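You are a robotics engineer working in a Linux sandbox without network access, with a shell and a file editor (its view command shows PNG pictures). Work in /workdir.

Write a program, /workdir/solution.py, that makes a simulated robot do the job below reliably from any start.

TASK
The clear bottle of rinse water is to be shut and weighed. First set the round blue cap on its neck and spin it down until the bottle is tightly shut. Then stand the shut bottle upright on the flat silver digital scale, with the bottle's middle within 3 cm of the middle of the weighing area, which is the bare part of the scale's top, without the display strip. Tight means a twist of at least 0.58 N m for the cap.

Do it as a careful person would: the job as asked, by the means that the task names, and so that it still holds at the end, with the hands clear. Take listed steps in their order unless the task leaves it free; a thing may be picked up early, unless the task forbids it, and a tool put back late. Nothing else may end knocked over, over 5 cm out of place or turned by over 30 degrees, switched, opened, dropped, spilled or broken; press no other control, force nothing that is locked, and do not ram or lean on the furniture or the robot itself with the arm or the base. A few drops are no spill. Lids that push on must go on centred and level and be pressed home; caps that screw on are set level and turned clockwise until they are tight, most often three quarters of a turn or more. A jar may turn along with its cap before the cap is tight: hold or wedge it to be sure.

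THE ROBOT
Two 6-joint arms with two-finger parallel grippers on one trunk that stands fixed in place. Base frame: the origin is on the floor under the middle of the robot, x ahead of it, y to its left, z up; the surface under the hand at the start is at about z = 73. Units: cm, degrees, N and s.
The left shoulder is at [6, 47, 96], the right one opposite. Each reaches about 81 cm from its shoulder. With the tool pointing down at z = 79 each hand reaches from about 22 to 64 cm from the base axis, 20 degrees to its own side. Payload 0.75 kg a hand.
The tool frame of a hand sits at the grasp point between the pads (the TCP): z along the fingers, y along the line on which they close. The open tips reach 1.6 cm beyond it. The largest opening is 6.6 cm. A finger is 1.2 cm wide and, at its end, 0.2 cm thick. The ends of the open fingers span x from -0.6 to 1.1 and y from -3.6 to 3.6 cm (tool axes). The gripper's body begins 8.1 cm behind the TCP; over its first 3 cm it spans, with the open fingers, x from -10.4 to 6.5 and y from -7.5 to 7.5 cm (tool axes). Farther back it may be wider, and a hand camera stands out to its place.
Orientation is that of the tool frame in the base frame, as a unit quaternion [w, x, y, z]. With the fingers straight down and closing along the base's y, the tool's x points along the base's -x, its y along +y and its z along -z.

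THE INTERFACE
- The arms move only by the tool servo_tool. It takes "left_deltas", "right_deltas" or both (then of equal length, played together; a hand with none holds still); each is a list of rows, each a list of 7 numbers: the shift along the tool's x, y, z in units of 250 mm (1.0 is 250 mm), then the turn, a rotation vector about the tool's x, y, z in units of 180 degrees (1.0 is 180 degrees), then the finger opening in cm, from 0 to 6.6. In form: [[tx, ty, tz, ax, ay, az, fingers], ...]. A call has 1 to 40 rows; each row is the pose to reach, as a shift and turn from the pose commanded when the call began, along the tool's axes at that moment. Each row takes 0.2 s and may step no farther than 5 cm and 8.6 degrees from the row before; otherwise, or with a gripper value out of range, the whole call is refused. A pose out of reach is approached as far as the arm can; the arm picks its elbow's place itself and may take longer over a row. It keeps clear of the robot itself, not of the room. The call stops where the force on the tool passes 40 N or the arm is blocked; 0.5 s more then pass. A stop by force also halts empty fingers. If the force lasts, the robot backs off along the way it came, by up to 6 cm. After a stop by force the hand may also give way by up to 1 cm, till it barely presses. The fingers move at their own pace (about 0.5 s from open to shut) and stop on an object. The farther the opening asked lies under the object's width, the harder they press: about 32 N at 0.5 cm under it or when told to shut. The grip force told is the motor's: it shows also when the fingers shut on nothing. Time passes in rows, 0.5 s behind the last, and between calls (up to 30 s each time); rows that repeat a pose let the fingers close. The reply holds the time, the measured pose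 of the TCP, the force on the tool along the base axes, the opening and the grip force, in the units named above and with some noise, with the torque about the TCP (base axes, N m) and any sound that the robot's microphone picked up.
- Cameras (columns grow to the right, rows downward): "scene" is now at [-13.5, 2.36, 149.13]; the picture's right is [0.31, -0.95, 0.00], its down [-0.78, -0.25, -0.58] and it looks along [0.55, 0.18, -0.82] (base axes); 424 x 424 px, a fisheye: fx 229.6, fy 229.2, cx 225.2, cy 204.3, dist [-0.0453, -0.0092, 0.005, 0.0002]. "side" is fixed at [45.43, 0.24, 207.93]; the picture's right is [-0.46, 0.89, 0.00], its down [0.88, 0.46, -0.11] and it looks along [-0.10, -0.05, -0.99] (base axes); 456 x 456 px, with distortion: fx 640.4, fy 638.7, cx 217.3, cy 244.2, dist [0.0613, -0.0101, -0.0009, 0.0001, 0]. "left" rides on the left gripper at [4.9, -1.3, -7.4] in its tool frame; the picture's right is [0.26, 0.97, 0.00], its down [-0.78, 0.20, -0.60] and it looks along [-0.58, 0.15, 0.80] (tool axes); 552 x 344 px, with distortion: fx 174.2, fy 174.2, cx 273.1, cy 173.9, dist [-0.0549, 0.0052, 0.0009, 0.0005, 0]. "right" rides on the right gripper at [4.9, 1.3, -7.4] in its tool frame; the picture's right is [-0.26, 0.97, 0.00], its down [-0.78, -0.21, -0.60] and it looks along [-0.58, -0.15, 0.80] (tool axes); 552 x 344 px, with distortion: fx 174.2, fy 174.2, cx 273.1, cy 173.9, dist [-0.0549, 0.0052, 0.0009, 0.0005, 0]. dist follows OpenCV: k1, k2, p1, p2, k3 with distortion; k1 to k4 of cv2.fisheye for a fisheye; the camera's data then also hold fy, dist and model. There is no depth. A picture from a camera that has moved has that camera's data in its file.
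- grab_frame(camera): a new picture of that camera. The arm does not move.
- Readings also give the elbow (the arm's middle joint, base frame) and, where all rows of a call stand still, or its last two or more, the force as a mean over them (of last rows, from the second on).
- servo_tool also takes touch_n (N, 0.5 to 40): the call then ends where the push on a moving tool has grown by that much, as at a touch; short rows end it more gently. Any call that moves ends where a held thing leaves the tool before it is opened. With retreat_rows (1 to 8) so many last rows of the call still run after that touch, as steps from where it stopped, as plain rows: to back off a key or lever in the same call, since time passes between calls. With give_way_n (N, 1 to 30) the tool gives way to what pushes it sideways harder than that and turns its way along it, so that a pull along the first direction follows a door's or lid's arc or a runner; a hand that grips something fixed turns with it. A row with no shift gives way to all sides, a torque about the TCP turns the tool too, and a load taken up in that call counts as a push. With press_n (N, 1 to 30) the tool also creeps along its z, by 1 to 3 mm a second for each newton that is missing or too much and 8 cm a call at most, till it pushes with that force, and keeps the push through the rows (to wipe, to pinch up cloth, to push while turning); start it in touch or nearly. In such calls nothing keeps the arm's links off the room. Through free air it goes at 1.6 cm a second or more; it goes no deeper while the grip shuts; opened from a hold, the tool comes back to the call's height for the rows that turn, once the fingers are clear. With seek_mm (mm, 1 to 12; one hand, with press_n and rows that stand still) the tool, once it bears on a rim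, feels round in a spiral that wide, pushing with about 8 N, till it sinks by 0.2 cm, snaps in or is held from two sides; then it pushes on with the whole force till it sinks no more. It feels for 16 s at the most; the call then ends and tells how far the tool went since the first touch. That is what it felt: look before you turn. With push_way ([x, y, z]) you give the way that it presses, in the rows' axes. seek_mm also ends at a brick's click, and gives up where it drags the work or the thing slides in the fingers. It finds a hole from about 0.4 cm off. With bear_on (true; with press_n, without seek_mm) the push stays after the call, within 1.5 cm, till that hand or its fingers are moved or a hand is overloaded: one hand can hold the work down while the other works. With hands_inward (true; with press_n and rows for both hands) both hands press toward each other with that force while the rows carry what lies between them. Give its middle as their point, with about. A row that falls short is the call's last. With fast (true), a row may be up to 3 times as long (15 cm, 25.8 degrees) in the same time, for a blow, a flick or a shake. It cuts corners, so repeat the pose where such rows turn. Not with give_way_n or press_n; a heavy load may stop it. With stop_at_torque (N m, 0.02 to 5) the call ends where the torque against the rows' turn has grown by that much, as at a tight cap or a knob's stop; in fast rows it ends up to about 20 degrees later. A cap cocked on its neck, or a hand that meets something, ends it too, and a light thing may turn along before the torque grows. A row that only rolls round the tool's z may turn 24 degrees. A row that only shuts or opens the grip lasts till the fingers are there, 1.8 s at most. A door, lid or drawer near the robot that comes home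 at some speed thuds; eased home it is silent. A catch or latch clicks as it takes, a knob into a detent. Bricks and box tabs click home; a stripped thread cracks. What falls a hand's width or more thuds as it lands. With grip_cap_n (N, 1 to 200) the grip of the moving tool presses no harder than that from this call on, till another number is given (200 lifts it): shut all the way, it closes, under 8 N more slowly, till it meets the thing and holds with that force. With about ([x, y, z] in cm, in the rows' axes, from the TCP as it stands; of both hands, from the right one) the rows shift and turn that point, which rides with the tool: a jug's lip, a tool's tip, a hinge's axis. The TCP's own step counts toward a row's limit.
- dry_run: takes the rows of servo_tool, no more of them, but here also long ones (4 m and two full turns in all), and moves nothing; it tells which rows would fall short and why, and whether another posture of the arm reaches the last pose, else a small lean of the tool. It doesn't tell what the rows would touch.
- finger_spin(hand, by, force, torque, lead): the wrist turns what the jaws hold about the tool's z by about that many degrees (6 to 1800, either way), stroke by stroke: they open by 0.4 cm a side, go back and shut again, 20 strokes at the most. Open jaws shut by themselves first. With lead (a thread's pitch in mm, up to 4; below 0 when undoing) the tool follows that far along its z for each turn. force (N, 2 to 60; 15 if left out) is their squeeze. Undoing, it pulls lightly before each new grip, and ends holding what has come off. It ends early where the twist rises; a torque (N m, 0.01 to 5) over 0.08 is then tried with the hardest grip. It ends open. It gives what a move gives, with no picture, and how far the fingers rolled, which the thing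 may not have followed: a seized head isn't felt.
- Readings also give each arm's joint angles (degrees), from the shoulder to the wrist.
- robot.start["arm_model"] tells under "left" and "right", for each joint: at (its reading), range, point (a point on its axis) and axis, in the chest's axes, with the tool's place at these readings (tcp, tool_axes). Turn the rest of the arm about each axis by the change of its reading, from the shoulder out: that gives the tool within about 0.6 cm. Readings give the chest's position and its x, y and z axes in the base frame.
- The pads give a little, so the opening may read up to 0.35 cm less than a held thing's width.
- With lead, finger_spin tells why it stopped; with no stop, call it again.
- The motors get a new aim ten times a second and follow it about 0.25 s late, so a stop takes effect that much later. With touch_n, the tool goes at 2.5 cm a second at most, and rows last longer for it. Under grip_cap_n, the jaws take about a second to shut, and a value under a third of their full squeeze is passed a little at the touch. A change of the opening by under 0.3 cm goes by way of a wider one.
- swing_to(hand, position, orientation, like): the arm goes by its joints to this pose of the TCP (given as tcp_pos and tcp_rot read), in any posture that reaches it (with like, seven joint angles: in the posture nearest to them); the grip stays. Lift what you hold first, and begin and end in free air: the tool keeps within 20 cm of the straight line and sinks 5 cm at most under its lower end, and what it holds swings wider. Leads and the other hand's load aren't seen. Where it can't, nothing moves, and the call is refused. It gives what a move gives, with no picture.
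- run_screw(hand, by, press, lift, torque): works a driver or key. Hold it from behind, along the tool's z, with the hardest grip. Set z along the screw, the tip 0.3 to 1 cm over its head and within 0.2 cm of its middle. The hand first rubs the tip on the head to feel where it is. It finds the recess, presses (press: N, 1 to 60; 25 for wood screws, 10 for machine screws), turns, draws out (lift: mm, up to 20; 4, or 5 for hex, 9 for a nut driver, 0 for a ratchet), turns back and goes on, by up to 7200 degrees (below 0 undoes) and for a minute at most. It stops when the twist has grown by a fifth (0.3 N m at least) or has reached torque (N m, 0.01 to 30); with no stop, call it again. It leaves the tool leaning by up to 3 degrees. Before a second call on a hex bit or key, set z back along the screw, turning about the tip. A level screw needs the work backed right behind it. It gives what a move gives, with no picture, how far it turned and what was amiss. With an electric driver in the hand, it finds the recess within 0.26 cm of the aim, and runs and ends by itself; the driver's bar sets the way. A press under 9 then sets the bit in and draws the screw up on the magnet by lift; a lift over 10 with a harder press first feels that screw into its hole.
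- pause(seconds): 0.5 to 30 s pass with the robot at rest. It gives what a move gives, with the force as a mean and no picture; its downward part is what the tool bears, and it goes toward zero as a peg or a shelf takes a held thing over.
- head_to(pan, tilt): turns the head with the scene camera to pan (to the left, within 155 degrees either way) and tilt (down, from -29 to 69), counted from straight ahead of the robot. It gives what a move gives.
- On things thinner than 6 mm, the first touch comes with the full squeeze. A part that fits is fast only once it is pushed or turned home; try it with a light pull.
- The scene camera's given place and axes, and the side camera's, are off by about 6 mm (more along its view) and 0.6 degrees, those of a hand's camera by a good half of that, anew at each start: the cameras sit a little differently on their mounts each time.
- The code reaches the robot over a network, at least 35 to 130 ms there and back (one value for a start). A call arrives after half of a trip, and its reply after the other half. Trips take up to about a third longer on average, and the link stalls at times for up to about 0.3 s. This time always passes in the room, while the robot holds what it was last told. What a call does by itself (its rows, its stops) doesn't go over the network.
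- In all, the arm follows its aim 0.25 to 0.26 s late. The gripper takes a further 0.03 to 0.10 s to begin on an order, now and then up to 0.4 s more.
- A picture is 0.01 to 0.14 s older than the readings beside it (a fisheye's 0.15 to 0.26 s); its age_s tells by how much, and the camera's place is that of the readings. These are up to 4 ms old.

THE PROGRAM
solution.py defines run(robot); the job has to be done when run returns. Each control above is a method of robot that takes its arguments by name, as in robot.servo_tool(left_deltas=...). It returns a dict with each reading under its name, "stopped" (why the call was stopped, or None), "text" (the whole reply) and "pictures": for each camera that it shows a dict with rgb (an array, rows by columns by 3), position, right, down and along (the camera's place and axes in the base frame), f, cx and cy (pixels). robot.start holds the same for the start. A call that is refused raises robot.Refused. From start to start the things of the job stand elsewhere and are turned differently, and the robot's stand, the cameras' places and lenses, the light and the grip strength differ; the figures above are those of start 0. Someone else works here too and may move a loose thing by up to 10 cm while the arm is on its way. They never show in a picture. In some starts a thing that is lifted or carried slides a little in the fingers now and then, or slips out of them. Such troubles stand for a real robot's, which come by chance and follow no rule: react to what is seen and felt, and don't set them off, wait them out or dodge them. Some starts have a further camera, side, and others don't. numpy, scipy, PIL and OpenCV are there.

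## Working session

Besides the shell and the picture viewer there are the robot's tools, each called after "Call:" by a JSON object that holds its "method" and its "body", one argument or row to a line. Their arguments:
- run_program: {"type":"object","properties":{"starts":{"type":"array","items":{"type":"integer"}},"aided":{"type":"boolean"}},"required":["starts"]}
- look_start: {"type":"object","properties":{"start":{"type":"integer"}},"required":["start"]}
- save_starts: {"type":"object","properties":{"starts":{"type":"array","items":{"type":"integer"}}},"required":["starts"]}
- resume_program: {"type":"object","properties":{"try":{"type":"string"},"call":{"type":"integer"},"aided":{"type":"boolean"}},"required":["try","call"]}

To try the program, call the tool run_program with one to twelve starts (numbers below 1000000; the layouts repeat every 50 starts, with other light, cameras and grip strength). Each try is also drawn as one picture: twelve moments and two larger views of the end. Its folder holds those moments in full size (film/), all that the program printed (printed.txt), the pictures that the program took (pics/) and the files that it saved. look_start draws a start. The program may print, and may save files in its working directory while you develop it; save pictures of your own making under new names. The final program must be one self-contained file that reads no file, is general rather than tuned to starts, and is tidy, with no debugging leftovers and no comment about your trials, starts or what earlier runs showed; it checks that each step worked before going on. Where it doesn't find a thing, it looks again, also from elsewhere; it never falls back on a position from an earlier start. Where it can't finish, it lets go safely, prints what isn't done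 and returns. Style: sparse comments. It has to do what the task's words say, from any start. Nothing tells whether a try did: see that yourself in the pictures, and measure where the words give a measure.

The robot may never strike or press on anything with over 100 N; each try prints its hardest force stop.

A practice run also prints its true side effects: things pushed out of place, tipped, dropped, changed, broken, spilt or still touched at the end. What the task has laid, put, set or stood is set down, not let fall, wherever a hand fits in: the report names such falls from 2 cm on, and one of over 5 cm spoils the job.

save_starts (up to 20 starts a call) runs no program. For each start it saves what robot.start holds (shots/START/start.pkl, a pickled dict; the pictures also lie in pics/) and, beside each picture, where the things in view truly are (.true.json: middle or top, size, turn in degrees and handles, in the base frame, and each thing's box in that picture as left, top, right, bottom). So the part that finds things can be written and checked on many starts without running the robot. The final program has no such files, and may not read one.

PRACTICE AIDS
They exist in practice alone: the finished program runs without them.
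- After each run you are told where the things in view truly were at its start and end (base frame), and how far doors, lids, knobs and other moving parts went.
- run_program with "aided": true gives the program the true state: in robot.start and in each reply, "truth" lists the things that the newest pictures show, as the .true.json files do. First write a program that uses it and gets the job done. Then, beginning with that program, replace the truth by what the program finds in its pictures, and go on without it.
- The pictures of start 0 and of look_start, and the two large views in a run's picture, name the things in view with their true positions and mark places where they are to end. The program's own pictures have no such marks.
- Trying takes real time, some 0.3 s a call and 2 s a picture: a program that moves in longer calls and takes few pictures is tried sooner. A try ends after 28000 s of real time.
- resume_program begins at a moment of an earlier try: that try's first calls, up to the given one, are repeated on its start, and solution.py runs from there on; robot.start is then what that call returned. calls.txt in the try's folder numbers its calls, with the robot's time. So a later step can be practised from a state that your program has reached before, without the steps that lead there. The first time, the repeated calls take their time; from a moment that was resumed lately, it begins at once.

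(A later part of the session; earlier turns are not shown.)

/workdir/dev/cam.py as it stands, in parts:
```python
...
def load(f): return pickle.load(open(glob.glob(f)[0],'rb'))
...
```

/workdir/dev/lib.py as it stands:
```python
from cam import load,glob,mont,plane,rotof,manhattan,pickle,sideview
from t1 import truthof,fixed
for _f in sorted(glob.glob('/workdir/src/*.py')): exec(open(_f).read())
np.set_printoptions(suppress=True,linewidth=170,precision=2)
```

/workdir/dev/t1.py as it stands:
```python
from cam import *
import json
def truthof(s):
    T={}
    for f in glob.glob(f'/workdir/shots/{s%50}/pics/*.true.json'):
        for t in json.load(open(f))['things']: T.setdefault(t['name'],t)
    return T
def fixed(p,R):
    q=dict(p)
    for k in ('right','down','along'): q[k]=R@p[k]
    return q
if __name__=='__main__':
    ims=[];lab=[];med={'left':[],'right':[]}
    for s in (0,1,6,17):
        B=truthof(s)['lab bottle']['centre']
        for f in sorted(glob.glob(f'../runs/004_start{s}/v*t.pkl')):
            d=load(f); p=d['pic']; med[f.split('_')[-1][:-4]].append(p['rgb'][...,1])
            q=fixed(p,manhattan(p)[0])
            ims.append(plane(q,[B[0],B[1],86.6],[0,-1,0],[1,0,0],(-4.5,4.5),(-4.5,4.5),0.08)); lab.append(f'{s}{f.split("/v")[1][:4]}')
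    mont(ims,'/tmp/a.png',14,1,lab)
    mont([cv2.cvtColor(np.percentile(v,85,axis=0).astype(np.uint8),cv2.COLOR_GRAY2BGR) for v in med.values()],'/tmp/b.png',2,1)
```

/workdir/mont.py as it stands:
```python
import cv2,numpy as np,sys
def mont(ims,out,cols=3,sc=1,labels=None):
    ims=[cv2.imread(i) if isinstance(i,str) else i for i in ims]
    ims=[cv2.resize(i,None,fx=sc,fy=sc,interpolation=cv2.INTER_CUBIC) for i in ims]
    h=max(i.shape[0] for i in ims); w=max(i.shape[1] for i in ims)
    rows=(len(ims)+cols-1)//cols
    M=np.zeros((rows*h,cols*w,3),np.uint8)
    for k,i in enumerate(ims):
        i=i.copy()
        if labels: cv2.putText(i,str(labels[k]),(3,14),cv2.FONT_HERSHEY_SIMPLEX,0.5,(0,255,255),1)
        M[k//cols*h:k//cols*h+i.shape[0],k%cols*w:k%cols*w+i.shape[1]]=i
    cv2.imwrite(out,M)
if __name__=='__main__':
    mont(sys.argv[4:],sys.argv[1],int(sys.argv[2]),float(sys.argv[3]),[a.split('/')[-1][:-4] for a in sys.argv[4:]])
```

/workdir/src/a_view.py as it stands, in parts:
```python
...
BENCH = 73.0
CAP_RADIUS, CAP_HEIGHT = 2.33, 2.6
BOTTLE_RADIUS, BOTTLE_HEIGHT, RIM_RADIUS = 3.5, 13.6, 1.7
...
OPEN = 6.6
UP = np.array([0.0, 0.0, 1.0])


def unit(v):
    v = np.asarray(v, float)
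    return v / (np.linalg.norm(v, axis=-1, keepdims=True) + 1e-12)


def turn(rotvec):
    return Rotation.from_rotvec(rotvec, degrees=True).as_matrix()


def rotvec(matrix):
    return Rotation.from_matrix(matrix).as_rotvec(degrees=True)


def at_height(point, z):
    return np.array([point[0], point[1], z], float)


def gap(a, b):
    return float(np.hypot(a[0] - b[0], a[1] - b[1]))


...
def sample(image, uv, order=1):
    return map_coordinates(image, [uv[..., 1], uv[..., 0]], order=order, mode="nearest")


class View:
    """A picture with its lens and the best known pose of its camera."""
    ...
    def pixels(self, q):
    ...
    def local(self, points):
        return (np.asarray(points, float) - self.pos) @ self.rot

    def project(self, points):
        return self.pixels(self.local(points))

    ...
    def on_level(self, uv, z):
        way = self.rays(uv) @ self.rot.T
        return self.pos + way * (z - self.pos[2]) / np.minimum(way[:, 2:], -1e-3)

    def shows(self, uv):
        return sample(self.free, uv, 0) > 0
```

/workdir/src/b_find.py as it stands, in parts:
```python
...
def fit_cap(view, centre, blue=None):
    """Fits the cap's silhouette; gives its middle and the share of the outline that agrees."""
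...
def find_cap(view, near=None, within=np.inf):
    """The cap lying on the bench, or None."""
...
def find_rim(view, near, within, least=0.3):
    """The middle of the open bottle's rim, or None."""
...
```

```bash
cd /workdir; grep -v "^  t\|^left_\|^right_\|^chest\|^head" runs/003_start0/printed.txt | cut -c1-200 | tail -5
sed -i 's/^CAP_RADIUS, CAP_HEIGHT = 2.33/CAP_RADIUS, CAP_HEIGHT = 2.28/' src/a_view.py
python3 - <<'E'
s=open('/workdir/src/a_view.py').read()
s=s.replace('''UP = np.array([0.0, 0.0, 1.0])
''','''UP = np.array([0.0, 0.0, 1.0])
# The inner and the outer straight edge of a finger, in tool axes, y counted from its pad.
FINGER_EDGES = np.array([[[-0.12, 0.0, 1.0], [-1.76, 0.45, -3.5]], [[1.02, 0.5, 1.0], [1.68, 1.61, -2.0]]])


class Failed(Exception):
    pass
''')
open('/workdir/src/a_view.py','w').write(s)
E
cat > src/c_arm.py <<'E'
def room_rotation(view):
    """The camera's orientation from the room's straight edges, and its weight per degree."""
    big = cv2.resize(view.grey.astype(np.uint8), None, fx=2, fy=2, interpolation=cv2.INTER_CUBIC)
    found = cv2.createLineSegmentDetector(cv2.LSD_REFINE_STD, 0.6).detect(big)[0]
    ends = np.zeros((0, 2, 2)) if found is None else (found.reshape(-1, 2, 2) - 0.5) / 2
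    length = np.linalg.norm(ends[:, 0] - ends[:, 1], axis=1)
    keep = (length > 10) & view.shows(ends.mean(1))
    if keep.sum() < 15:
        return view.rot, np.zeros((3, 3))
    a, b = view.rays(ends[keep, 0]), view.rays(ends[keep, 1])
    normals, middles, noise = unit(np.cross(a, b)), unit(a + b), np.hypot(1.2 / length[keep] ** 1.25, 0.004)
    rot, every = view.rot, np.arange(len(a))
    for slack in (6, 6, 6, 4, 4, 3, 2, 2, 1.5, 1, 1, 0.5, 0.5, 0, 0, 0):
        normal = normals @ rot.T
        lever = np.sqrt(np.maximum(1 - (middles @ rot.T) ** 2, 0.02))
        axis = np.abs(normal / lever).argmin(1)
        miss = (normal / lever)[every, axis]
        spread = np.hypot(noise, np.radians(slack) / 2)
        weight = (1 / spread / (1 + (miss / spread / 2) ** 2)) ** 2
        slope = np.radians(np.cross(normal, np.eye(3)[axis]) / lever[every, axis][:, None])
        info = slope.T @ (slope * weight[:, None]) + np.eye(3) * 0.003
        rot = turn(-np.linalg.solve(info, slope.T @ (weight * miss))) @ rot
    return rot, np.linalg.cholesky(np.linalg.inv(np.linalg.inv(info) + np.eye(3) * 0.01)).T


def finger_edges(side, opening):
    return (FINGER_EDGES + [0, opening / 2, 0]) * [1, side, 1]


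def dark_edge(view, ends, inside, reach=22):
    """The ends of the straight border of a dark shape nearest the given pixel line, or None."""
    normal = unit(ends[1] - ends[0])[::-1] * [1, -1]
    normal *= -np.sign(normal @ (inside - ends[0]))
    along, across = np.linspace(0, 1, 50), np.arange(-reach, reach + 0.1, 0.5)
    uv = ends[0] + along[:, None, None] * (ends[1] - ends[0]) + across[:, None] * normal
    grey = {d: sample(view.grey, uv + d * normal) for d in (-3, -1, -0.5, 0.5, 1, 3)}
    rise = np.clip((grey[1] - grey[-1]) / (grey[3] + grey[-3] + 10), 0, 0.4) * (grey[-3] < 75)
    first, last = np.indices((len(across), len(across)))
    score = sum(row[np.round(first + (last - first) * t).astype(int)] for row, t in zip(rise, along))
    if score.max() / len(along) < 0.08:
        return None
    offset = np.linspace(across[first.flat[score.argmax()]], across[last.flat[score.argmax()]], len(along))
    for _ in range(3):
        weight = np.maximum(grey[0.5] - grey[-0.5], 0) ** 2 * (np.abs(across - offset[:, None]) < 2) + 1e-9
        seen = (weight * across).sum(1) / weight.sum(1)
        trust = np.minimum(np.sqrt(weight.max(1)), 20) / (1 + ((seen - offset) / 0.4) ** 2)
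        offset = np.polyval(np.polyfit(along, seen, 1, w=trust), along)
    return ends + offset[[0, -1], None] * normal


def tool_axes(heading, pitch):
    """Fingers pointing along a heading, so many degrees below level, and closing sideways."""
    h, p = np.radians([heading, pitch])
    z = np.array([np.cos(h) * np.cos(p), np.sin(h) * np.cos(p), -np.sin(p)])
    y = np.array([-np.sin(h), np.cos(h), 0.0])
    return np.column_stack([np.cross(y, z), y, z])


class Arm:
    """One arm, moved in true coordinates: its pictures calibrate its joints and its camera's mount."""

    def __init__(self, link, name):
        self.link, self.name = link, name
        model = link.state["arm_model"][name]
        chest, axes = np.array(link.state["chest position"]), np.array(link.state["chest axes"])
        self.real = np.linalg.norm(model["axis"], axis=1) > 0.5
        self.axes = unit(np.array(model["axis"])[self.real] @ axes)
        self.points = np.array(model["point"])[self.real] @ axes + chest
        self.home = np.array(model["at"])[self.real]
        self.limits = np.array(model["range"])[self.real]
        self.home_pos = np.array(model["tcp"]) @ axes + chest
        self.home_rot = Rotation.from_matrix((np.array(model["tool_axes"]) @ axes).T).as_matrix()
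        self.shoulder = self.points[1]
        self.grip = OPEN
        self.offsets, self.mount = np.zeros(6), np.zeros(6)
        self.edges, self.shots, self.marks, self.current = [], [], [], {}

    def reading(self, key):
        return np.array(self.link.state[f"{self.name}_{key}"], float)

    @property
    def joints(self):
        return self.reading("joint angles")[self.real]

    @property
    def opening(self):
        return float(self.reading("opening"))

    def read_pose(self):
        return self.reading("tcp_pos"), Rotation.from_quat(np.roll(self.reading("tcp_rot"), -1)).as_matrix()

    def forward(self, joints):
        """The tool's place and axes, and each joint's axis and point."""
        rot, shift, axes, points = np.eye(3), np.zeros(3), [], []
        for step, axis, point in zip(turn(self.axes * (joints - self.home)[:, None]), self.axes, self.points):
            axes.append(rot @ axis)
            points.append(rot @ point + shift)
            shift, rot = shift + rot @ (point - step @ point), rot @ step
        return rot @ self.home_pos + shift, rot @ self.home_rot, np.array(axes), np.array(points)

    def corrected(self, joints, pos, rot, offsets):
        read_pos, read_rot = self.forward(joints)[:2]
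        true_pos, true_rot = self.forward(joints + offsets)[:2]
        return pos + true_pos - read_pos, true_rot @ read_rot.T @ rot

    def pose(self):
        return self.corrected(self.joints, *self.read_pose(), self.offsets)

    def solve(self, pos, rot):
        """True joint angles for a pose, with the elbow up and the forearm not rolled over."""
        upper, fore = np.linalg.norm(self.points[[2, 4]] - self.points[[1, 2]], axis=1)
        wrist = self.wrist(pos, rot)
        span = min(np.linalg.norm(wrist - self.shoulder), upper + fore - 0.2)
        wrist = self.shoulder + unit(wrist - self.shoulder) * span
        joints = self.home.copy()
        for _ in range(25):
            _, now, axes, points = self.forward(joints)
            slope = np.radians(np.cross(axes[:3], points[4] - points[:3])).T
            joints[:3] += np.clip(np.linalg.solve(slope, wrist - points[4]), -10, 10)
            twist = np.linalg.solve(axes[3:] @ axes[3:].T + np.eye(3) * 0.02, axes[3:] @ rotvec(rot @ now.T))
            joints[3:] += np.clip(twist, -25, 25)
            joints[3] = np.clip(joints[3], -60, 60)
        return joints

    def wrist(self, pos, rot):
        return pos - rot[:, 2] * np.linalg.norm(self.home_pos - self.points[4])

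    def slack(self, pos, rot):
        """How much farther the arm could stretch at a pose."""
        length = np.linalg.norm(self.points[[2, 4]] - self.points[[1, 2]], axis=1).sum()
        return length - np.linalg.norm(self.wrist(pos, rot) - self.shoulder)

    def bearing(self, point):
        return float(np.degrees(np.arctan2(point[1] - self.shoulder[1], point[0] - self.shoulder[0])))

    def servo(self, rows, **options):
        rows = [[float(v) for v in row] for row in rows]
        return self.link.call("servo_tool", **{f"{self.name}_deltas": rows}, **options)

    def shift(self, way, spin=(0, 0, 0), step=2.5, rest=0, **options):
        """Shifts and turns the commanded pose, along the base's axes."""
        rot = self.read_pose()[1]
        way, spin = np.asarray(way, float) @ rot, np.asarray(spin, float) @ rot
        count = int(np.clip(np.ceil(max(np.linalg.norm(way) / step, np.linalg.norm(spin) / 7)), 1, 40 - rest))
        rows = [[*(way * t / 25), *(spin * t / 180), self.grip] for t in np.arange(1, count + 1) / count]
        return self.servo(rows + rows[-1:] * rest, **options)

    def move(self, pos, rot=None, tries=1, within=0.1, **options):
        """Goes to a true pose; further tries take out what friction left over."""
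        rot = self.pose()[1] if rot is None else rot
        goal_pos, goal_rot = self.corrected(self.solve(pos, rot), pos, rot, -self.offsets)
        for done in range(tries):
            now_pos, now_rot = self.read_pose()
            way, spin = goal_pos - now_pos, rotvec(goal_rot @ now_rot.T)
            if done and np.linalg.norm(way) < within and np.linalg.norm(spin) < 0.7:
                break
            if self.shift(way, spin, **options)["stopped"]:
                return False
        log("move", self.name, pos, "err", self.pose()[0] - pos, rotvec(self.pose()[1] @ rot.T), done + 1)  # DEV
        return True

    def fingers(self, opening, rows=1, **options):
        self.grip = opening
        self.servo([[0] * 6 + [opening]] * rows, **options)

    def camera(self, shot, offsets, mount):
        pos, rot = self.corrected(*shot["read"], offsets)
        return pos + rot @ (shot["place"] + mount[:3]), rot @ turn(mount[3:]) @ shot["axes"]

    def look(self):
        """A picture from the hand, placed by the calibration, which it also improves."""
        view = View(self.link.call("grab_frame", camera=self.name)["pictures"][self.name])
        pos, rot = self.read_pose()
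        shot = {"read": (self.joints, pos, rot), "place": (view.pos - pos) @ rot, "axes": rot.T @ view.rot,
                "sightings": []}
        view.pos, view.rot = shot["place"] + self.mount[:3], turn(self.mount[3:]) @ shot["axes"]
        for side in (-1, 1):
            self.trace_finger(view, shot, finger_edges(side, self.opening))
        view.pos, view.rot = self.camera(shot, self.offsets, self.mount)
        shot["room"] = room_rotation(view)
        self.shots.append(shot)
        self.calibrate(view)
        return view

    def trace_finger(self, view, shot, edges):
        """Masks a finger out of a view placed in tool axes, and notes where its edges show."""
        uv = view.project(edges)
        if self.opening > OPEN - 0.1 and len(self.edges) < 12:
            for edge, (near, far) in zip(edges, uv):
                ends = dark_edge(view, np.array([near + 0.05 * (far - near), far]), uv.mean((0, 1)))
                if ends is not None:
                    self.edges.append((edge, view.rays(ends) @ shot["axes"].T))
        way = unit(uv[:, 1] - uv[:, 0])
        wedge = np.vstack([uv[:, 0] - 9 * way, (uv[:, 0] + 900 * way)[::-1]]).astype(np.int32)
        cv2.fillPoly(view.free, [wedge], 0)
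        cv2.polylines(view.free, [wedge], True, 0, 7 if self.shots else 25)

    def note(self, view, name, point, z):
        """Adds a thing at a known height, seen in the newest view; gives its place."""
        if name not in self.current or gap(self.marks[self.current[name]], point) > 1.0:
            self.current[name] = len(self.marks)
            self.marks.append(at_height(point, z))
        seen = view.local(point)
        self.shots[-1]["sightings"].append((self.current[name], seen))
        self.calibrate(view)
        place = view.on_level(view.pixels(seen), z)[0]
        log("note", self.name, name, "raw", point, "now", view.pos + view.rot @ seen, place, truth(name), self.offsets, self.mount)  # DEV
        return place

    def calibrate(self, view):
        def misses(x):
            offsets, mount, marks = x[:6], x[6:12], x[12:].reshape(-1, 2)
            out = [offsets / [1.5, 1.5, 1.5, 4, 3, 4], mount / [0.4, 0.3, 0.5, 0.25, 0.25, 0.25],
                   (self.forward(self.home + offsets)[0] - self.home_pos) / 0.5]
            twist = turn(mount[3:])
            for edge, rays in self.edges:
                out.append(rays @ twist.T @ unit(np.cross(*(edge - self.shots[0]["place"] - mount[:3]))) / 0.003)
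            for shot in self.shots[-16:]:
                pos, rot = self.camera(shot, offsets, mount)
                out.append(shot["room"][1] @ rotvec(rot @ shot["room"][0].T))
                for mark, seen in shot["sightings"]:
                    expected = (at_height(marks[mark], self.marks[mark][2]) - pos) @ rot
                    far = np.linalg.norm(expected)
                    out.append((unit(expected) - unit(seen)) * far / (0.03 + 0.003 * far))
                    out.append([(far - np.linalg.norm(seen)) / (0.04 + 0.0006 * far ** 2)])
            return np.concatenate(out)

        x = np.concatenate([self.offsets, self.mount, *(mark[:2] for mark in self.marks)])
        for _ in range(2):
            miss = misses(x)
            slope = np.column_stack([(misses(x + d) - miss) / 1e-3 for d in np.eye(len(x)) * 1e-3])
            step = np.zeros(len(x))
            for scale in (50, 10, 5, 3, 3, 3):
                weight = 1 / np.hypot(1, (miss + slope @ step) / scale)
                step = -np.linalg.lstsq(slope * weight[:, None], miss * weight, rcond=None)[0]
            x = x + step
        self.offsets, self.mount = x[:6], x[6:12]
        self.marks = [at_height(xy, mark[2]) for xy, mark in zip(x[12:].reshape(-1, 2), self.marks)]
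        view.pos, view.rot = self.camera(self.shots[-1], self.offsets, self.mount)


class Link:
    """The robot and its newest readings."""

    def __init__(self, robot):
        self.robot, self.state = robot, dict(robot.start)

    def call(self, control, **arguments):
        reply = getattr(self.robot, control)(**arguments)
        self.state.update(reply)
        record(control, arguments, reply, self)  # DEV
        return reply


E
cat > dev/hooks.py <<'E'
import pickle
np.set_printoptions(suppress=True,linewidth=200,precision=2)
_log=None; _n=[0]; _T={}
def log(*a):
    global _log
    if _log is None: _log=open('log.txt','w')
    print(*[round(float(x),2) if isinstance(x,(float,np.floating)) else x for x in a],file=_log,flush=True)
def truth(name):
    t=_T.get({'rim':'lab bottle','scale':'digital scale pan'}.get(name,name))
    return '' if t is None else f"T{t.get('centre',t.get('top'))} y{t.get('yaw')} t{t.get('tilt')}"
def record(control,args,r,link):
    _n[0]+=1
    for t in r.get('truth') or []: _T[t['name']]=t
    if control=='grab_frame':
        d={k:v for k,v in link.state.items() if k!='pictures'}; d['pic']=r['pictures'][args['camera']]
        d['cal']={h:(a.offsets,a.mount) for h,a in getattr(link,'arms',{}).items()}
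        pickle.dump(d,open(f"v{_n[0]:03d}_{args['camera']}.pkl",'wb')); log(f"#{_n[0]} pic",args['camera'],*((truth('cap'),truth('rim')) if r.get('truth') else ())); return
    h=args.get('hand') or ('left' if 'left_deltas' in args else 'right')
    extra=[l for l in r['text'].split('\n') if not l.startswith(('t:','left_','right_','chest','head','left joints','right joints'))]
    o={k:(np.round(v,2).tolist() if not isinstance(v,str) else v) for k,v in args.items() if 'deltas' not in k}
    a=getattr(link,'arms',{}).get(h)
    log(f"  #{_n[0]} t{r['t']}",'' if control=='servo_tool' else control,h[0],o or '',*((a.pose()[0],'j6',a.joints[5]) if a else ()),'F',r[h+'_force'],'Mz',r[h+'_torque'][2],'w',r[h+'_opening'],r[h+'_grasp_force'],r['stopped'] or '',*extra)
E
cat > build.sh <<'E'
#!/bin/bash
# build.sh final | build.sh [extra.py]
cd /workdir
if [ "$1" = final ]; then cat src/*.py | grep -v '# DEV' > solution.py; else cat src/*.py dev/hooks.py $@ > solution.py; fi
python3 -m py_compile solution.py
E
chmod +x build.sh
cat > dev/e3.py <<'E'
PAD=np.array([0.3,0,0.6])
def steep(arm,p,least=2.0):
    for pitch in range(90,0,-5):
        R=tool_axes(arm.bearing(p),pitch)
        if arm.slack(p,R)>least: break
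    return R
def run(robot):
    link=Link(robot); L,R=Arm(link,'left'),Arm(link,'right'); link.arms={'left':L,'right':R}
    for t in robot.start['truth']: _T[t['name']]=t
    RIM=BENCH+BOTTLE_HEIGHT
    B=at_height(_T['lab bottle']['centre'],RIM); C=np.array(_T['cap']['centre'])
    link.call('head_to',pan=0,tilt=52)
    L.look(); R.look()
    W=np.array([max(C[0]-4,36),4.,RIM])
    for z in (90,80):
        L.move(at_height(C,z),tool_axes(10,90),rest=1); v=L.look(); C=L.note(v,'cap',find_cap(v),74.3)
    L.move(at_height(C,77.5),tool_axes(10,90),tries=2)
    L.move(at_height(C,75.2),tool_axes(10,90),tries=2,step=1); L.look()
    L.fingers(0); L.look()
    L.move(at_height(C,80)); L.move(at_height(C+[0,13,0],80)); v=L.look(); link.call('grab_frame',camera='side')
    d=tool_axes(R.bearing(B),0)[:,2]
    for p in (B+UP*12,B+UP*6):
        R.move(p,steep(R,p),rest=1); v=R.look(); B=R.note(v,'rim',find_rim(v,B,3),RIM)
    Q=tool_axes(R.bearing(B),55); g=B-UP*1.0-Q@PAD
    R.move(g+UP*3.5,Q,tries=2); R.move(g,Q,tries=3,step=1); R.look(); R.fingers(0); R.look()
    Q=tool_axes(R.bearing(W),55); g2=W-UP*1.0-Q@PAD
    R.move(g+UP*1.2,tries=2); R.move(g2+UP*1.2,Q,tries=2,step=1.2); R.look(); R.move(g2,Q,tries=3,step=.5); R.look(); R.fingers(OPEN)
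    B=W
    R.move(g2+UP*5)
    for p in (B+UP*7,):
        R.move(p,steep(R,p),rest=1); v=R.look(); B=R.note(v,'rim',find_rim(v,B,3),RIM)
    Q=tool_axes(R.bearing(B),0); d=Q[:,2]
    R.move(B-d*7+UP*1,Q); R.look()
    g=at_height(B,83.4)-d*0.3
    R.move(g-d*5+UP*1.5,Q,tries=2); R.move(g+UP*1.5,Q,tries=2,step=1);R.move(g,Q,tries=3,step=1); R.look(); R.fingers(0); R.look()
    link.call('pause',seconds=2); R.look()
    link.call('grab_frame',camera='side')
    L.move(at_height(L.pose()[0],96))
    for z,hd in ((98,10),(93,60)):
        L.move(at_height(B,z),tool_axes(hd,90),rest=1,tries=2); v=L.look(); rim=find_rim(v,B,3)
        if rim is not None: B=L.note(v,'rim',rim,RIM)
        p,Q=L.pose(); c,s=fit_cap(v,p-UP*.9); log('held',(c-p)@Q,s)
    link.call('grab_frame',camera='side')
E
./build.sh dev/e3.py
```

```text
t: 1.3
t: 4.7
left joints allow a turn about the tool's z of: [190.0, -150.0]
taken
```

Call:
{"method": "run_program", "body": {
  "starts": [0],
  "aided": true
}}

```text
start 0: the program ran to its end; ended at 66 s after 66 calls; force stops 0; side effects: water bottle is still touched; water bottle/cap is still touched; picture: runs/005_start0/film.png
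truly, at the start (base frame, cm): lab bottle middle [45.5, -5.5, 79.8], turned -32.0 degrees; digital scale pan top [49.3, -24.2, 74.8], turned -90.0 degrees; cap middle [44.0, 13.0, 74.3], turned -90.0 degrees; digital scale tare button middle [38.9, -29.7, 74.9], slid to -0.0 (shut 0.0, open 0.2); digital scale middle [47.5, -24.2, 73.9], turned -90.0 degrees; glass tube middle [65.0, -14.0, 78.8], turned -90.0 degrees; hex key middle [64.0, 6.8, 73.2], turned -70.0 degrees; glass tube middle [65.0, -6.8, 78.8], turned -90.0 degrees; blue tube stand middle [65.0, -14.2, 75.5], turned -90.0 degrees; reject pot middle [66.5, -38.2, 77.3], turned -90.0 degrees; glass tube middle [80.5, -23.5, 95.5], turned -90.0 degrees; glass tube middle [80.5, -26.3, 95.5], turned -90.0 degrees; glass tube middle [80.5, -20.7, 95.5], turned -90.0 degrees; glass tube middle [80.5, -29.2, 95.5], turned -90.0 degrees; glass tube middle [80.5, -17.8, 95.5], turned -90.0 degrees; glass tube middle [80.5, -32.0, 95.5], turned -90.0 degrees
truly, at the end (base frame, cm): lab bottle middle [41.1, 4.7, 79.8], turned -19.0 degrees; digital scale pan top [49.3, -24.2, 74.8], turned -90.0 degrees; cap middle [41.0, 5.2, 91.3], turned -41.0 degrees; hex key middle [64.0, 6.8, 73.2], turned -70.0 degrees; glass tube middle [65.0, -6.8, 78.8], turned -90.0 degrees; glass tube middle [65.0, -14.0, 78.8], turned -90.0 degrees; digital scale middle [47.5, -24.2, 73.9], turned -90.0 degrees; blue tube stand middle [65.0, -14.2, 75.5], turned -90.0 degrees; digital scale tare button middle [38.9, -29.7, 74.9], slid to -0.0 (shut 0.0, open 0.2); lint-free wipe middle [67.5, 28.7, 73.1], its own corners [[60.2, 36.6, 73.1], [59.8, 21.9, 73.2], [74.5, 21.1, 73.1], [74.9, 35.8, 73.1]], 100% lying open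; glass tube middle [80.3, 4.5, 101.0], turned -90.0 degrees; glass tube middle [80.3, 7.4, 101.0], turned -90.0 degrees; glass tube middle [80.3, 1.7, 101.0], turned -90.0 degrees; glass tube middle [80.3, 10.2, 101.0], turned -90.0 degrees; glass tube middle [80.3, -1.1, 101.0], turned -90.0 degrees; glass tube middle [80.3, -4.0, 101.0], turned -90.0 degrees
truly, parts that move: digital scale tare button slides from 0 (shut) to 2 (open) mm: -0 at the start, -0 to -0 on the way, -0 at the end; middle left machine door turns from 0 (shut) to 100 (open) degrees: 0 at the start, 0 to 0 on the way, 0 at the end; far left machine door turns from 0 (shut) to 100 (open) degrees: 0 at the start, 0 to 0 on the way, 0 at the end
```

```bash
cd /workdir; grep -v "^  #" runs/005_start0/log.txt | cut -c1-220; grep "^  #" runs/005_start0/log.txt | grep -v "w 6.6" | cut -c1-150| sed -n '1,2p;4,14p'; python3 mont.py /tmp/a.png 4 0.8 $(ls runs/005_start0/pics/*.png | grep -v 000_ | tail -n +5 | sed '3d;4d;5d;10d;11d;12d' )
```

```text
#2 pic left T[44.0, 13.0, 74.3] y-90.0 t0 T[45.5, -5.5, 79.8] y-32.0 t0
#3 pic right T[44.0, 13.0, 74.3] y-90.0 t0 T[45.5, -5.5, 79.8] y-32.0 t0
move left [44. 13. 90.] err [-0.04 -0.31  0.7 ] [-0.63 -0.69 -0.  ] 1
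#5 pic left T[44.0, 13.0, 74.3] y-90.0 t0 T[45.5, -5.5, 79.8] y-32.0 t0
note left cap raw [43.85 13.05 74.25] now [43.84 13.05 74.28] [43.84 13.04 74.3 ] T[44.0, 13.0, 74.3] y-90.0 t0 [-0.06  0.03 -0.07  0.18  0.21  1.24] [ 0.01  0.06  0.14 -0.04  0.06  0.08]
move left [43.84 13.04 80.  ] err [-0.07  0.13 -0.13] [-0.22  0.1   0.11] 1
#7 pic left T[44.0, 13.0, 74.3] y-90.0 t0 T[45.5, -5.5, 79.8] y-32.0 t0
note left cap raw [43.93 13.3  74.19] now [43.88 13.32 74.28] [43.87 13.31 74.3 ] T[44.0, 13.0, 74.3] y-90.0 t0 [-0.   -0.46 -0.14  0.03  0.76  2.24] [-0.18  0.43  0.8   0.02  0.07  1.02]
move left [43.87 13.31 77.5 ] err [-0.05 -0.01 -0.14] [-0.25 -0.01 -0.06] 2
move left [43.87 13.31 75.2 ] err [-0.03  0.12 -0.12] [ 0.2   0.14 -0.06] 2
#12 pic left T[44.0, 13.0, 74.3] y-90.0 t0 T[45.5, -5.5, 79.8] y-32.0 t0
#14 pic left T[44.1, 13.3, 74.3] y-91.0 t1 T[45.5, -5.5, 79.8] y-32.0 t0
move left [43.87 13.31 80.  ] err [-0.46  0.48 -2.14] [1.37 1.7  0.  ] 1
move left [43.87 26.31 80.  ] err [ 0.06 -0.68  0.52] [-0.71 -0.03  0.01] 1
#17 pic left T[44.0, 25.7, 79.8] y-91.0 t1 T[45.5, -5.5, 79.8] y-32.0 t0
#18 pic side T[44.0, 25.7, 79.8] y-91.0 t1 T[45.5, -5.5, 79.8] y-32.0 t0
move right [45.5 -5.5 98.6] err [-0.    0.11  0.17] [-0.01 -0.35 -0.26] 1
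#20 pic right T[44.0, 25.7, 79.8] y-91.0 t1 T[45.5, -5.5, 79.8] y-32.0 t0
note right rim raw [45.28 -5.38 86.26] now [45.21 -5.45 86.53] [45.19 -5.46 86.6 ] T[45.5, -5.5, 79.8] y-32.0 t0 [-1.15  0.04 -0.24  3.06  0.99  4.23] [ 0.13 -0.08  0.11 -0.1   0.02 -0.07]
move right [45.5 -5.5 92.6] err [-0.04  0.08  0.42] [ 0.19 -0.45  0.2 ] 1
#22 pic right T[44.0, 25.8, 79.9] y-91.0 t1 T[45.5, -5.5, 79.8] y-32.0 t0
note right rim raw [45.21 -5.49 86.52] now [45.2  -5.5  86.58] [45.19 -5.5  86.6 ] T[45.5, -5.5, 79.8] y-32.0 t0 [-1.17  0.01 -0.28  3.03  1.12  4.27] [ 0.12 -0.08  0.1  -0.12  0.03 -0.1 ]
move right [45.13 -5.57 89.76] err [ 0.13 -0.1  -0.05] [ 0.22 -0.26  0.08] 2
move right [45.13 -5.57 86.26] err [-0.06 -0.12 -0.34] [-0.42  0.2  -0.14] 3
#28 pic right T[44.0, 25.8, 80.0] y-91.0 t1 T[45.5, -5.5, 79.8] y-32.0 t0
#30 pic right T[44.0, 25.8, 80.0] y-91.0 t1 T[45.5, -5.5, 79.8] y-31.0 t0
move right [45.13 -5.57 87.46] err [-0.39 -0.29 -1.22] [-1.33  0.89  0.69] 2
move right [39.95  3.92 87.46] err [0.16 0.02 0.03] [ 0.07  0.15 -0.37] 2
#35 pic right T[44.0, 25.8, 80.1] y-91.0 t1 T[40.9, 4.1, 81.1] y-21.0 t2
move right [39.95  3.92 86.26] err [ 0.03  0.25 -0.  ] [ 0.12 -0.04 -0.04] 3
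#39 pic right T[44.0, 25.8, 80.1] y-91.0 t1 T[40.7, 4.3, 79.9] y-21.0 t2
move right [39.95  3.92 91.26] err [-0.29 -0.42 -2.  ] [-1.7   1.16  0.04] 1
move right [40.   4.  93.6] err [-0.   -0.05  2.54] [ 1.71 -1.13  0.04] 1
#43 pic right T[44.1, 25.8, 80.2] y-91.0 t1 T[40.8, 4.5, 79.8] y-22.0 t0
note right rim raw [40.33  4.72 86.51] now [40.32  4.72 86.54] [40.3   4.69 86.6 ] T[40.8, 4.5, 79.8] y-22.0 t0 [-0.79 -0.04 -0.22  2.8   1.01  4.67] [ 0.12 -0.1   0.09 -0.25  0.07 -0.15]
move right [36.43 -1.14 87.6 ] err [0.4  0.68 0.32] [ 0.52 -0.07 -0.15] 1
#45 pic right T[44.1, 25.8, 80.2] y-91.0 t1 T[40.8, 4.5, 79.8] y-22.0 t0
move right [37.37  0.28 84.9 ] err [-0.02 -0.09 -0.07] [-0.   -0.18 -0.08] 2
move right [40.13  4.44 84.9 ] err [ 0.07  0.07 -0.12] [ 0.1   0.15 -0.02] 2
move right [40.13  4.44 83.4 ] err [-0.05  0.06 -0.17] [-0.23 -0.04  0.16] 3
#53 pic right T[44.1, 25.8, 80.3] y-91.0 t1 T[40.8, 4.5, 79.8] y-22.0 t0
#55 pic right T[44.1, 25.8, 80.3] y-91.0 t1 T[41.0, 4.6, 79.8] y-20.0 t0
#57 pic right T[44.1, 25.8, 80.3] y-91.0 t1 T[41.0, 4.6, 79.8] y-19.0 t0
#58 pic side T[44.1, 25.8, 80.4] y-91.0 t1 T[41.0, 4.6, 79.8] y-19.0 t0
move left [44.02 25.72 96.  ] err [-0.3   0.24 -1.03] [ 0.4   0.83 -0.12] 1
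move left [40.3   4.69 98.  ] err [ 0.06  0.05 -0.18] [ 0.42 -0.37 -0.2 ] 2
#62 pic left T[40.6, 4.6, 97.0] y-91.0 t0 T[41.0, 4.7, 79.8] y-19.0 t0
note left rim raw [40.99  5.14 86.3 ] now [40.98  5.16 86.37] [40.91  5.13 86.6 ] T[41.0, 4.7, 79.8] y-19.0 t0 [ 0.02 -0.51 -0.21  0.02  0.73  2.25] [-0.18  0.42  0.81 -0.03  0.05  1.  ]
held [-0.14  0.35  0.88] 1.0
move left [40.91  5.13 93.  ] err [-0.09  0.09 -0.84] [0.58 0.61 0.13] 2
#65 pic left T[41.0, 5.2, 91.3] y-41.0 t0 T[41.1, 4.7, 79.8] y-19.0 t0
held [-0.04  0.33  0.89] 1.0
#66 pic side T[41.0, 5.2, 91.3] y-41.0 t0 T[41.1, 4.7, 79.8] y-19.0 t0
  #13 t11.8  l  [44.02 13.29 75.1 ] j6 49.4 F [-3.2, 2.8, 3.7] Mz 0.03 w 4.5 32.1 
  #15 t13.1  l  [43.41 13.79 77.86] j6 49.4 F [-1.8, 2.6, -8.3] Mz -0.05 w 4.5 32.2 
  #29 t27.5  r  [44.87 -5.45 85.96] j6 -3.8 F [-1.2, -2.5, 5.3] Mz -0.11 w 3.88 30.1 
  #31 t29.1  r  [44.69 -5.74 86.22] j6 -3.3 F [-1.9, -3.4, -4.0] Mz -0.04 w 3.65 31.6 
  #32 t29.9  r  [44.73 -5.86 86.24] j6 -5.6 F [-6.0, -6.2, -9.6] Mz 0.03 w 3.65 31.5 
  #33 t32.6  r  [40.17  3.59 88.98] j6 -4.2 F [-12.5, -20.0, -4.1] Mz -0.02 w 3.65 31.5 
  #34 t33.6  r  [40.1   3.94 87.49] j6 -4.5 F [-12.0, -18.7, -3.1] Mz 0.07 w 3.65 31.5 
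  #36 t35.0  r  [40.16  4.4  86.94] j6 -4.5 F [0.1, -0.8, 1.4] Mz -0.04 w 3.65 31.7 
  #37 t36.0  r  [39.9   4.17 86.31] j6 -5.8 F [2.1, 5.4, -0.2] Mz 0.05 w 3.65 32.1 
  #38 t36.8  r  [39.98  4.17 86.26] j6 -4.6 F [9.6, 14.3, 4.2] Mz -0.02 w 3.65 31.1 
  #54 t53.0  r  [40.33  4.53 83.65] j6 -4.6 F [-3.0, -6.0, 4.6] Mz -0.07 w 5.3 28.3 
  #56 t55.9 pause r {'seconds': 2} [40.4   4.58 83.76] j6 -4.6 F [-1.6, -2.6, 2.3] Mz -0.03 w 5.17 30.1 
  #59 t58.2  l  [43.72 25.95 94.97] j6 36.6 F [-1.6, 0.9, -9.4] Mz 0.0 w 4.5 32.8 
```

View /tmp/a.png

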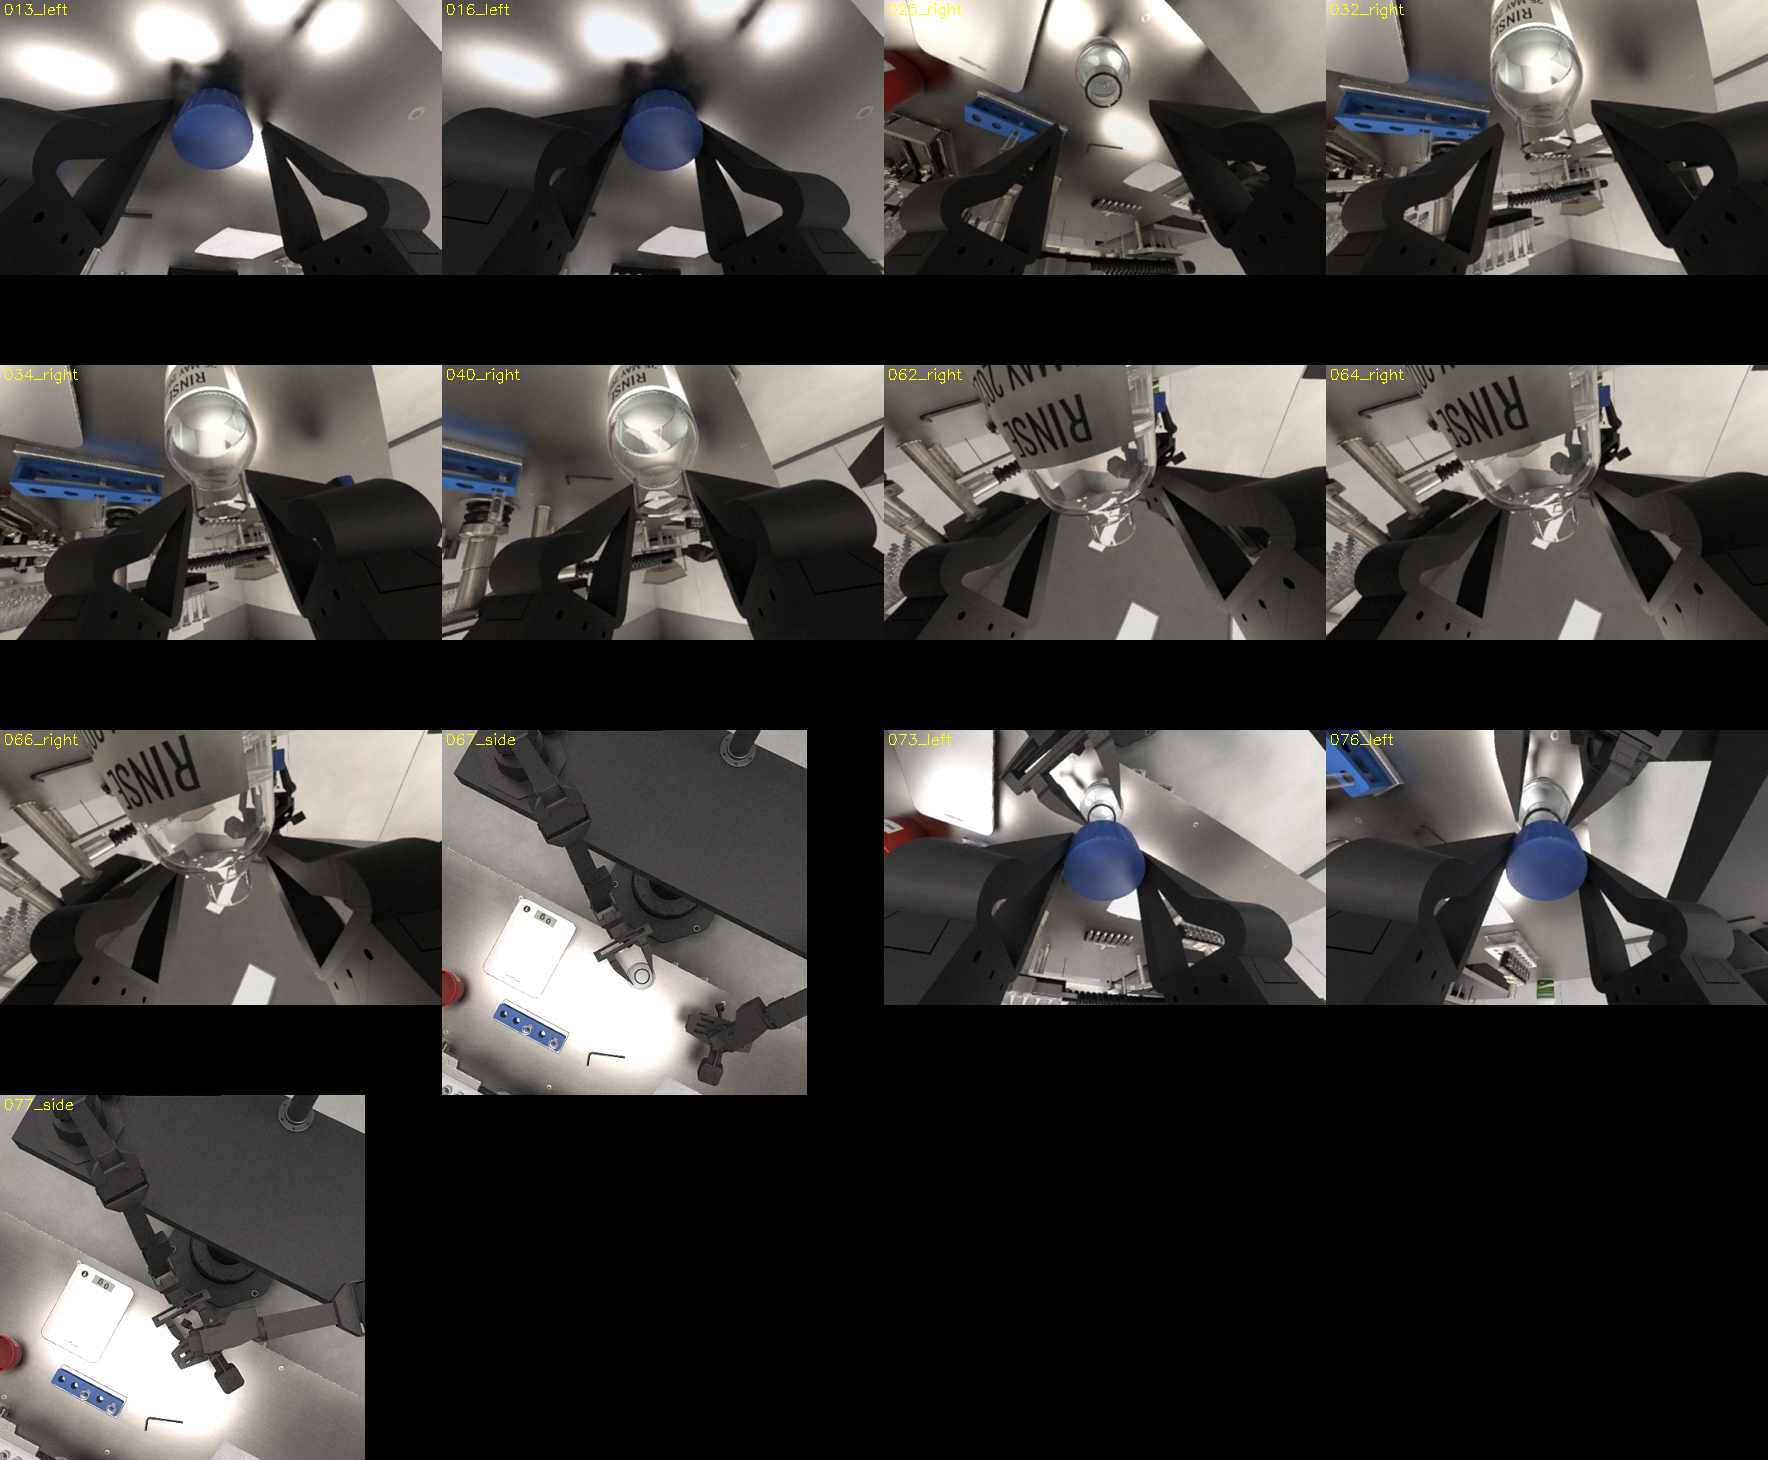

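```bash
cd /workdir/dev; cat >> lib.py <<'E'
def log(*a): pass
def truth(n): return ''
def record(*a): pass
class Fake:
    def __init__(s,d): s.state=dict(d)
    def set(s,d): s.state.update(d); s.d=d
    def call(s,c,camera): return {'pictures':{camera:s.d['pic']}}
E
cat > t5.py <<'E'
from lib import *
fs=sorted(glob.glob('../runs/005_start0/v*left.pkl')); k=Fake(load(fs[0])); A=Arm(k,'left')
for f in fs:
    k.set(load(f)); v=A.look(); s=A.shots[-1]
    print(f[-13:],A.mount,A.offsets,'room',rotvec(s['room'][0]@View(k.d['pic']).rot.T),np.sqrt(np.diag(np.linalg.inv(s['room'][1].T@s['room'][1]+np.eye(3)*1e-4))),len(A.edges))
for e,r in A.edges: print(r@unit(np.cross(*(e-A.shots[0]['place'])))*174,end='')
E
python3 t5.py
```

```text
v002_left.pkl [ 0.03  0.03  0.09 -0.01  0.05  0.02] [-0.04  0.06 -0.06  0.03  0.2   1.24] room [0.17 0.18 1.26] [0.2  0.25 0.14] 4
v005_left.pkl [ 0.01  0.06  0.15 -0.04  0.06  0.09] [-0.06  0.05 -0.05  0.18  0.18  1.24] room [-0.08  0.43  1.24] [0.19 0.26 0.17] 8
v007_left.pkl [-0.18  0.43  0.81  0.03  0.07  1.03] [-0.01  0.05 -0.05 -0.01  0.18  2.25] room [ 0.32 -0.48  1.09] [0.28 0.39 0.2 ] 12
v012_left.pkl [-0.17  0.42  0.81 -0.03  0.02  1.  ] [ 0.01  0.05 -0.06 -0.05  0.18  2.27] room [ 1.69 -0.02  3.84] [0.2  0.46 0.33] 12
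v014_left.pkl [-0.17  0.42  0.81 -0.01  0.04  1.01] [ 0.    0.05 -0.04 -0.01  0.16  2.27] room [-1.16  1.15 -4.13] [0.26 0.53 0.58] 12
v017_left.pkl [-0.17  0.42  0.81 -0.02  0.02  1.01] [-0.    0.03 -0.02 -0.01  0.08  2.24] room [-0.01 -0.11  1.19] [0.24 0.27 0.19] 12
v062_left.pkl [-0.18  0.42  0.81 -0.02  0.04  1.01] [ 0.    0.01 -0.   -0.01  0.03  2.25] room [-0.14  0.12  1.23] [0.2  0.2  0.16] 12
v065_left.pkl [-0.19  0.42  0.8  -0.05  0.17  0.98] [ 0.01 -0.03  0.04 -0.07 -0.12  2.26] room [-0.24 -0.14  1.3 ] [0.15 0.26 0.18] 12
[0.18 0.43][-1.02 -1.27][0.55 0.44][1.19 1.06][7.39 8.68][-0.79 -0.99][0.61 0.56][1.05 0.93][7.25 8.5 ][-1.08 -1.15][0.53 0.59][1.3  1.16]
```

```bash
cd /workdir/dev; python3 -c "
from lib import *
ims=[load(f)['pic']['rgb'][110:300,90:240,::-1] for f in sorted(glob.glob('../runs/005_start0/v*left.pkl'))[:3]]
mont(ims,'/tmp/a.png',3,2)
for i in ims: print(i[100,70:105,1])"
```

```text
[27 29 26 29 30 28 24 24 25 27 32 33 35 36 37 38 38 41 40 41 52 73 79 70 67 67 65 58 56 64 66 51 48 50 48]
[24 25 28 27 26 25 22 23 23 27 36 44 44 43 43 44 46 48 44 43 48 66 79 83 81 76 74 74 73 73 73 69 70 71 69]
[19 19 21 22 20 18 20 21 19 24 28 30 35 37 38 38 36 33 36 36 39 49 52 52 51 52 52 55 53 50 52 51 51 55 53]
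```

View /tmp/a.png

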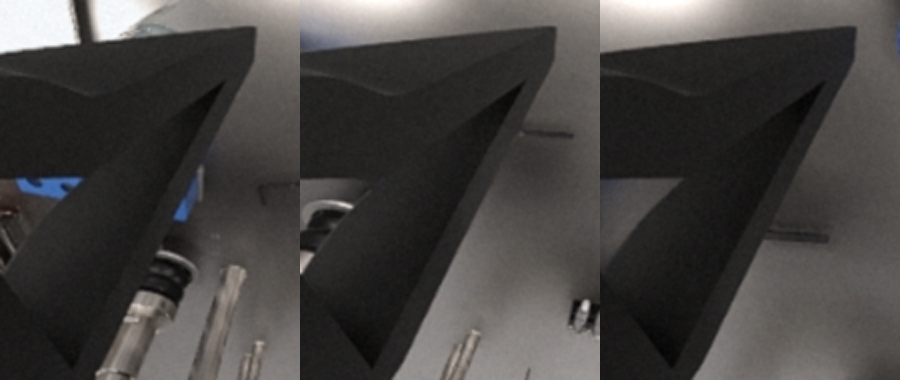

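```bash
cd /workdir; cat > ed.py <<'E'
def sub(f,*pairs):
    f='/workdir/'+f; s=open(f).read()
    for a,b in zip(pairs[::2],pairs[1::2]):
        assert s.count(a)==1,(s.count(a),a)
        s=s.replace(a,b)
    open(f,'w').write(s)
E
python3 - <<'E'
from ed import sub
sub('src/c_arm.py','(grey[3] + grey[-3] + 10), 0, 0.4)','(grey[3] + grey[-3] + 80), 0, 0.3)',
'''< 0.08:
        return None
    offset = np.linspace(across[first.flat[score.argmax()]], across[last.flat[score.argmax()]], len(along))
''','''< 0.05:
        return None
    peaks = (score == cv2.dilate(score, np.ones((17, 17), np.uint8))) & (score > 0.75 * score.max())
    outermost = np.argmax(peaks * (1 + first + last))
    offset = np.linspace(across[first.flat[outermost]], across[last.flat[outermost]], len(along))
''','def room_rotation(view):','def room_rotation(view, doubt):','for slack in (6, 6, 6, 4, 4, 3, 2, 2, 1.5, 1, 1, 0.5, 0.5, 0, 0, 0):','for slack in np.minimum(doubt, (6, 6, 6, 4, 4, 3, 2, 2, 1.5, 1, 1, 0.5, 0.5, 0, 0, 0)):',
'room_rotation(view)\n','room_rotation(view, 6 if len(self.shots) < 3 else 1.5)\n')
sub('dev/e3.py','''    for z,hd in ((98,10),(93,60)):
        L.move(at_height(B,z),tool_axes(hd,90),rest=1,tries=2)''','''    for z,hd in ((96,-10),(93,70)):
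        L.move(at_height(B,z)+tool_axes(hd,0)[:,2]*2.5,tool_axes(hd,90),rest=1,tries=2)''',
'''log('held',(c-p)@Q,s)
''','''held=(c-p)@Q; log('held',held,s)
    Q=tool_axes(70,90); g=B+UP*1.3-Q@held
    L.move(g+UP*2.5,Q,tries=2); L.move(g+UP*.6,Q,tries=4,step=.6); L.look()
    for i in range(5):
        L.shift(-UP*.5,rest=1); L.look()
    L.servo([[0]*7]*6,press_n=6); L.look()
    for i in range(4):
        L.servo([[0,0,0,0,0,k*7.5/180,0] for k in range(1,4)],press_n=6,stop_at_torque=.4); L.look()
    R.look()
''','R.move(g,Q,tries=3,step=1); R.look(); R.fingers(0); R.look()\n    Q','R.move(g,Q,tries=3,step=1); R.fingers(0)\n    Q',
'R.look(); R.move(g2,Q,tries=3,step=.5); R.look();','R.move(g2,Q,tries=3,step=.5);','g=at_height(B,83.4)-d*0.3','g=at_height(B,82.9)+d*0.3')
E
./build.sh dev/e3.py
```

```text
(no output)
```

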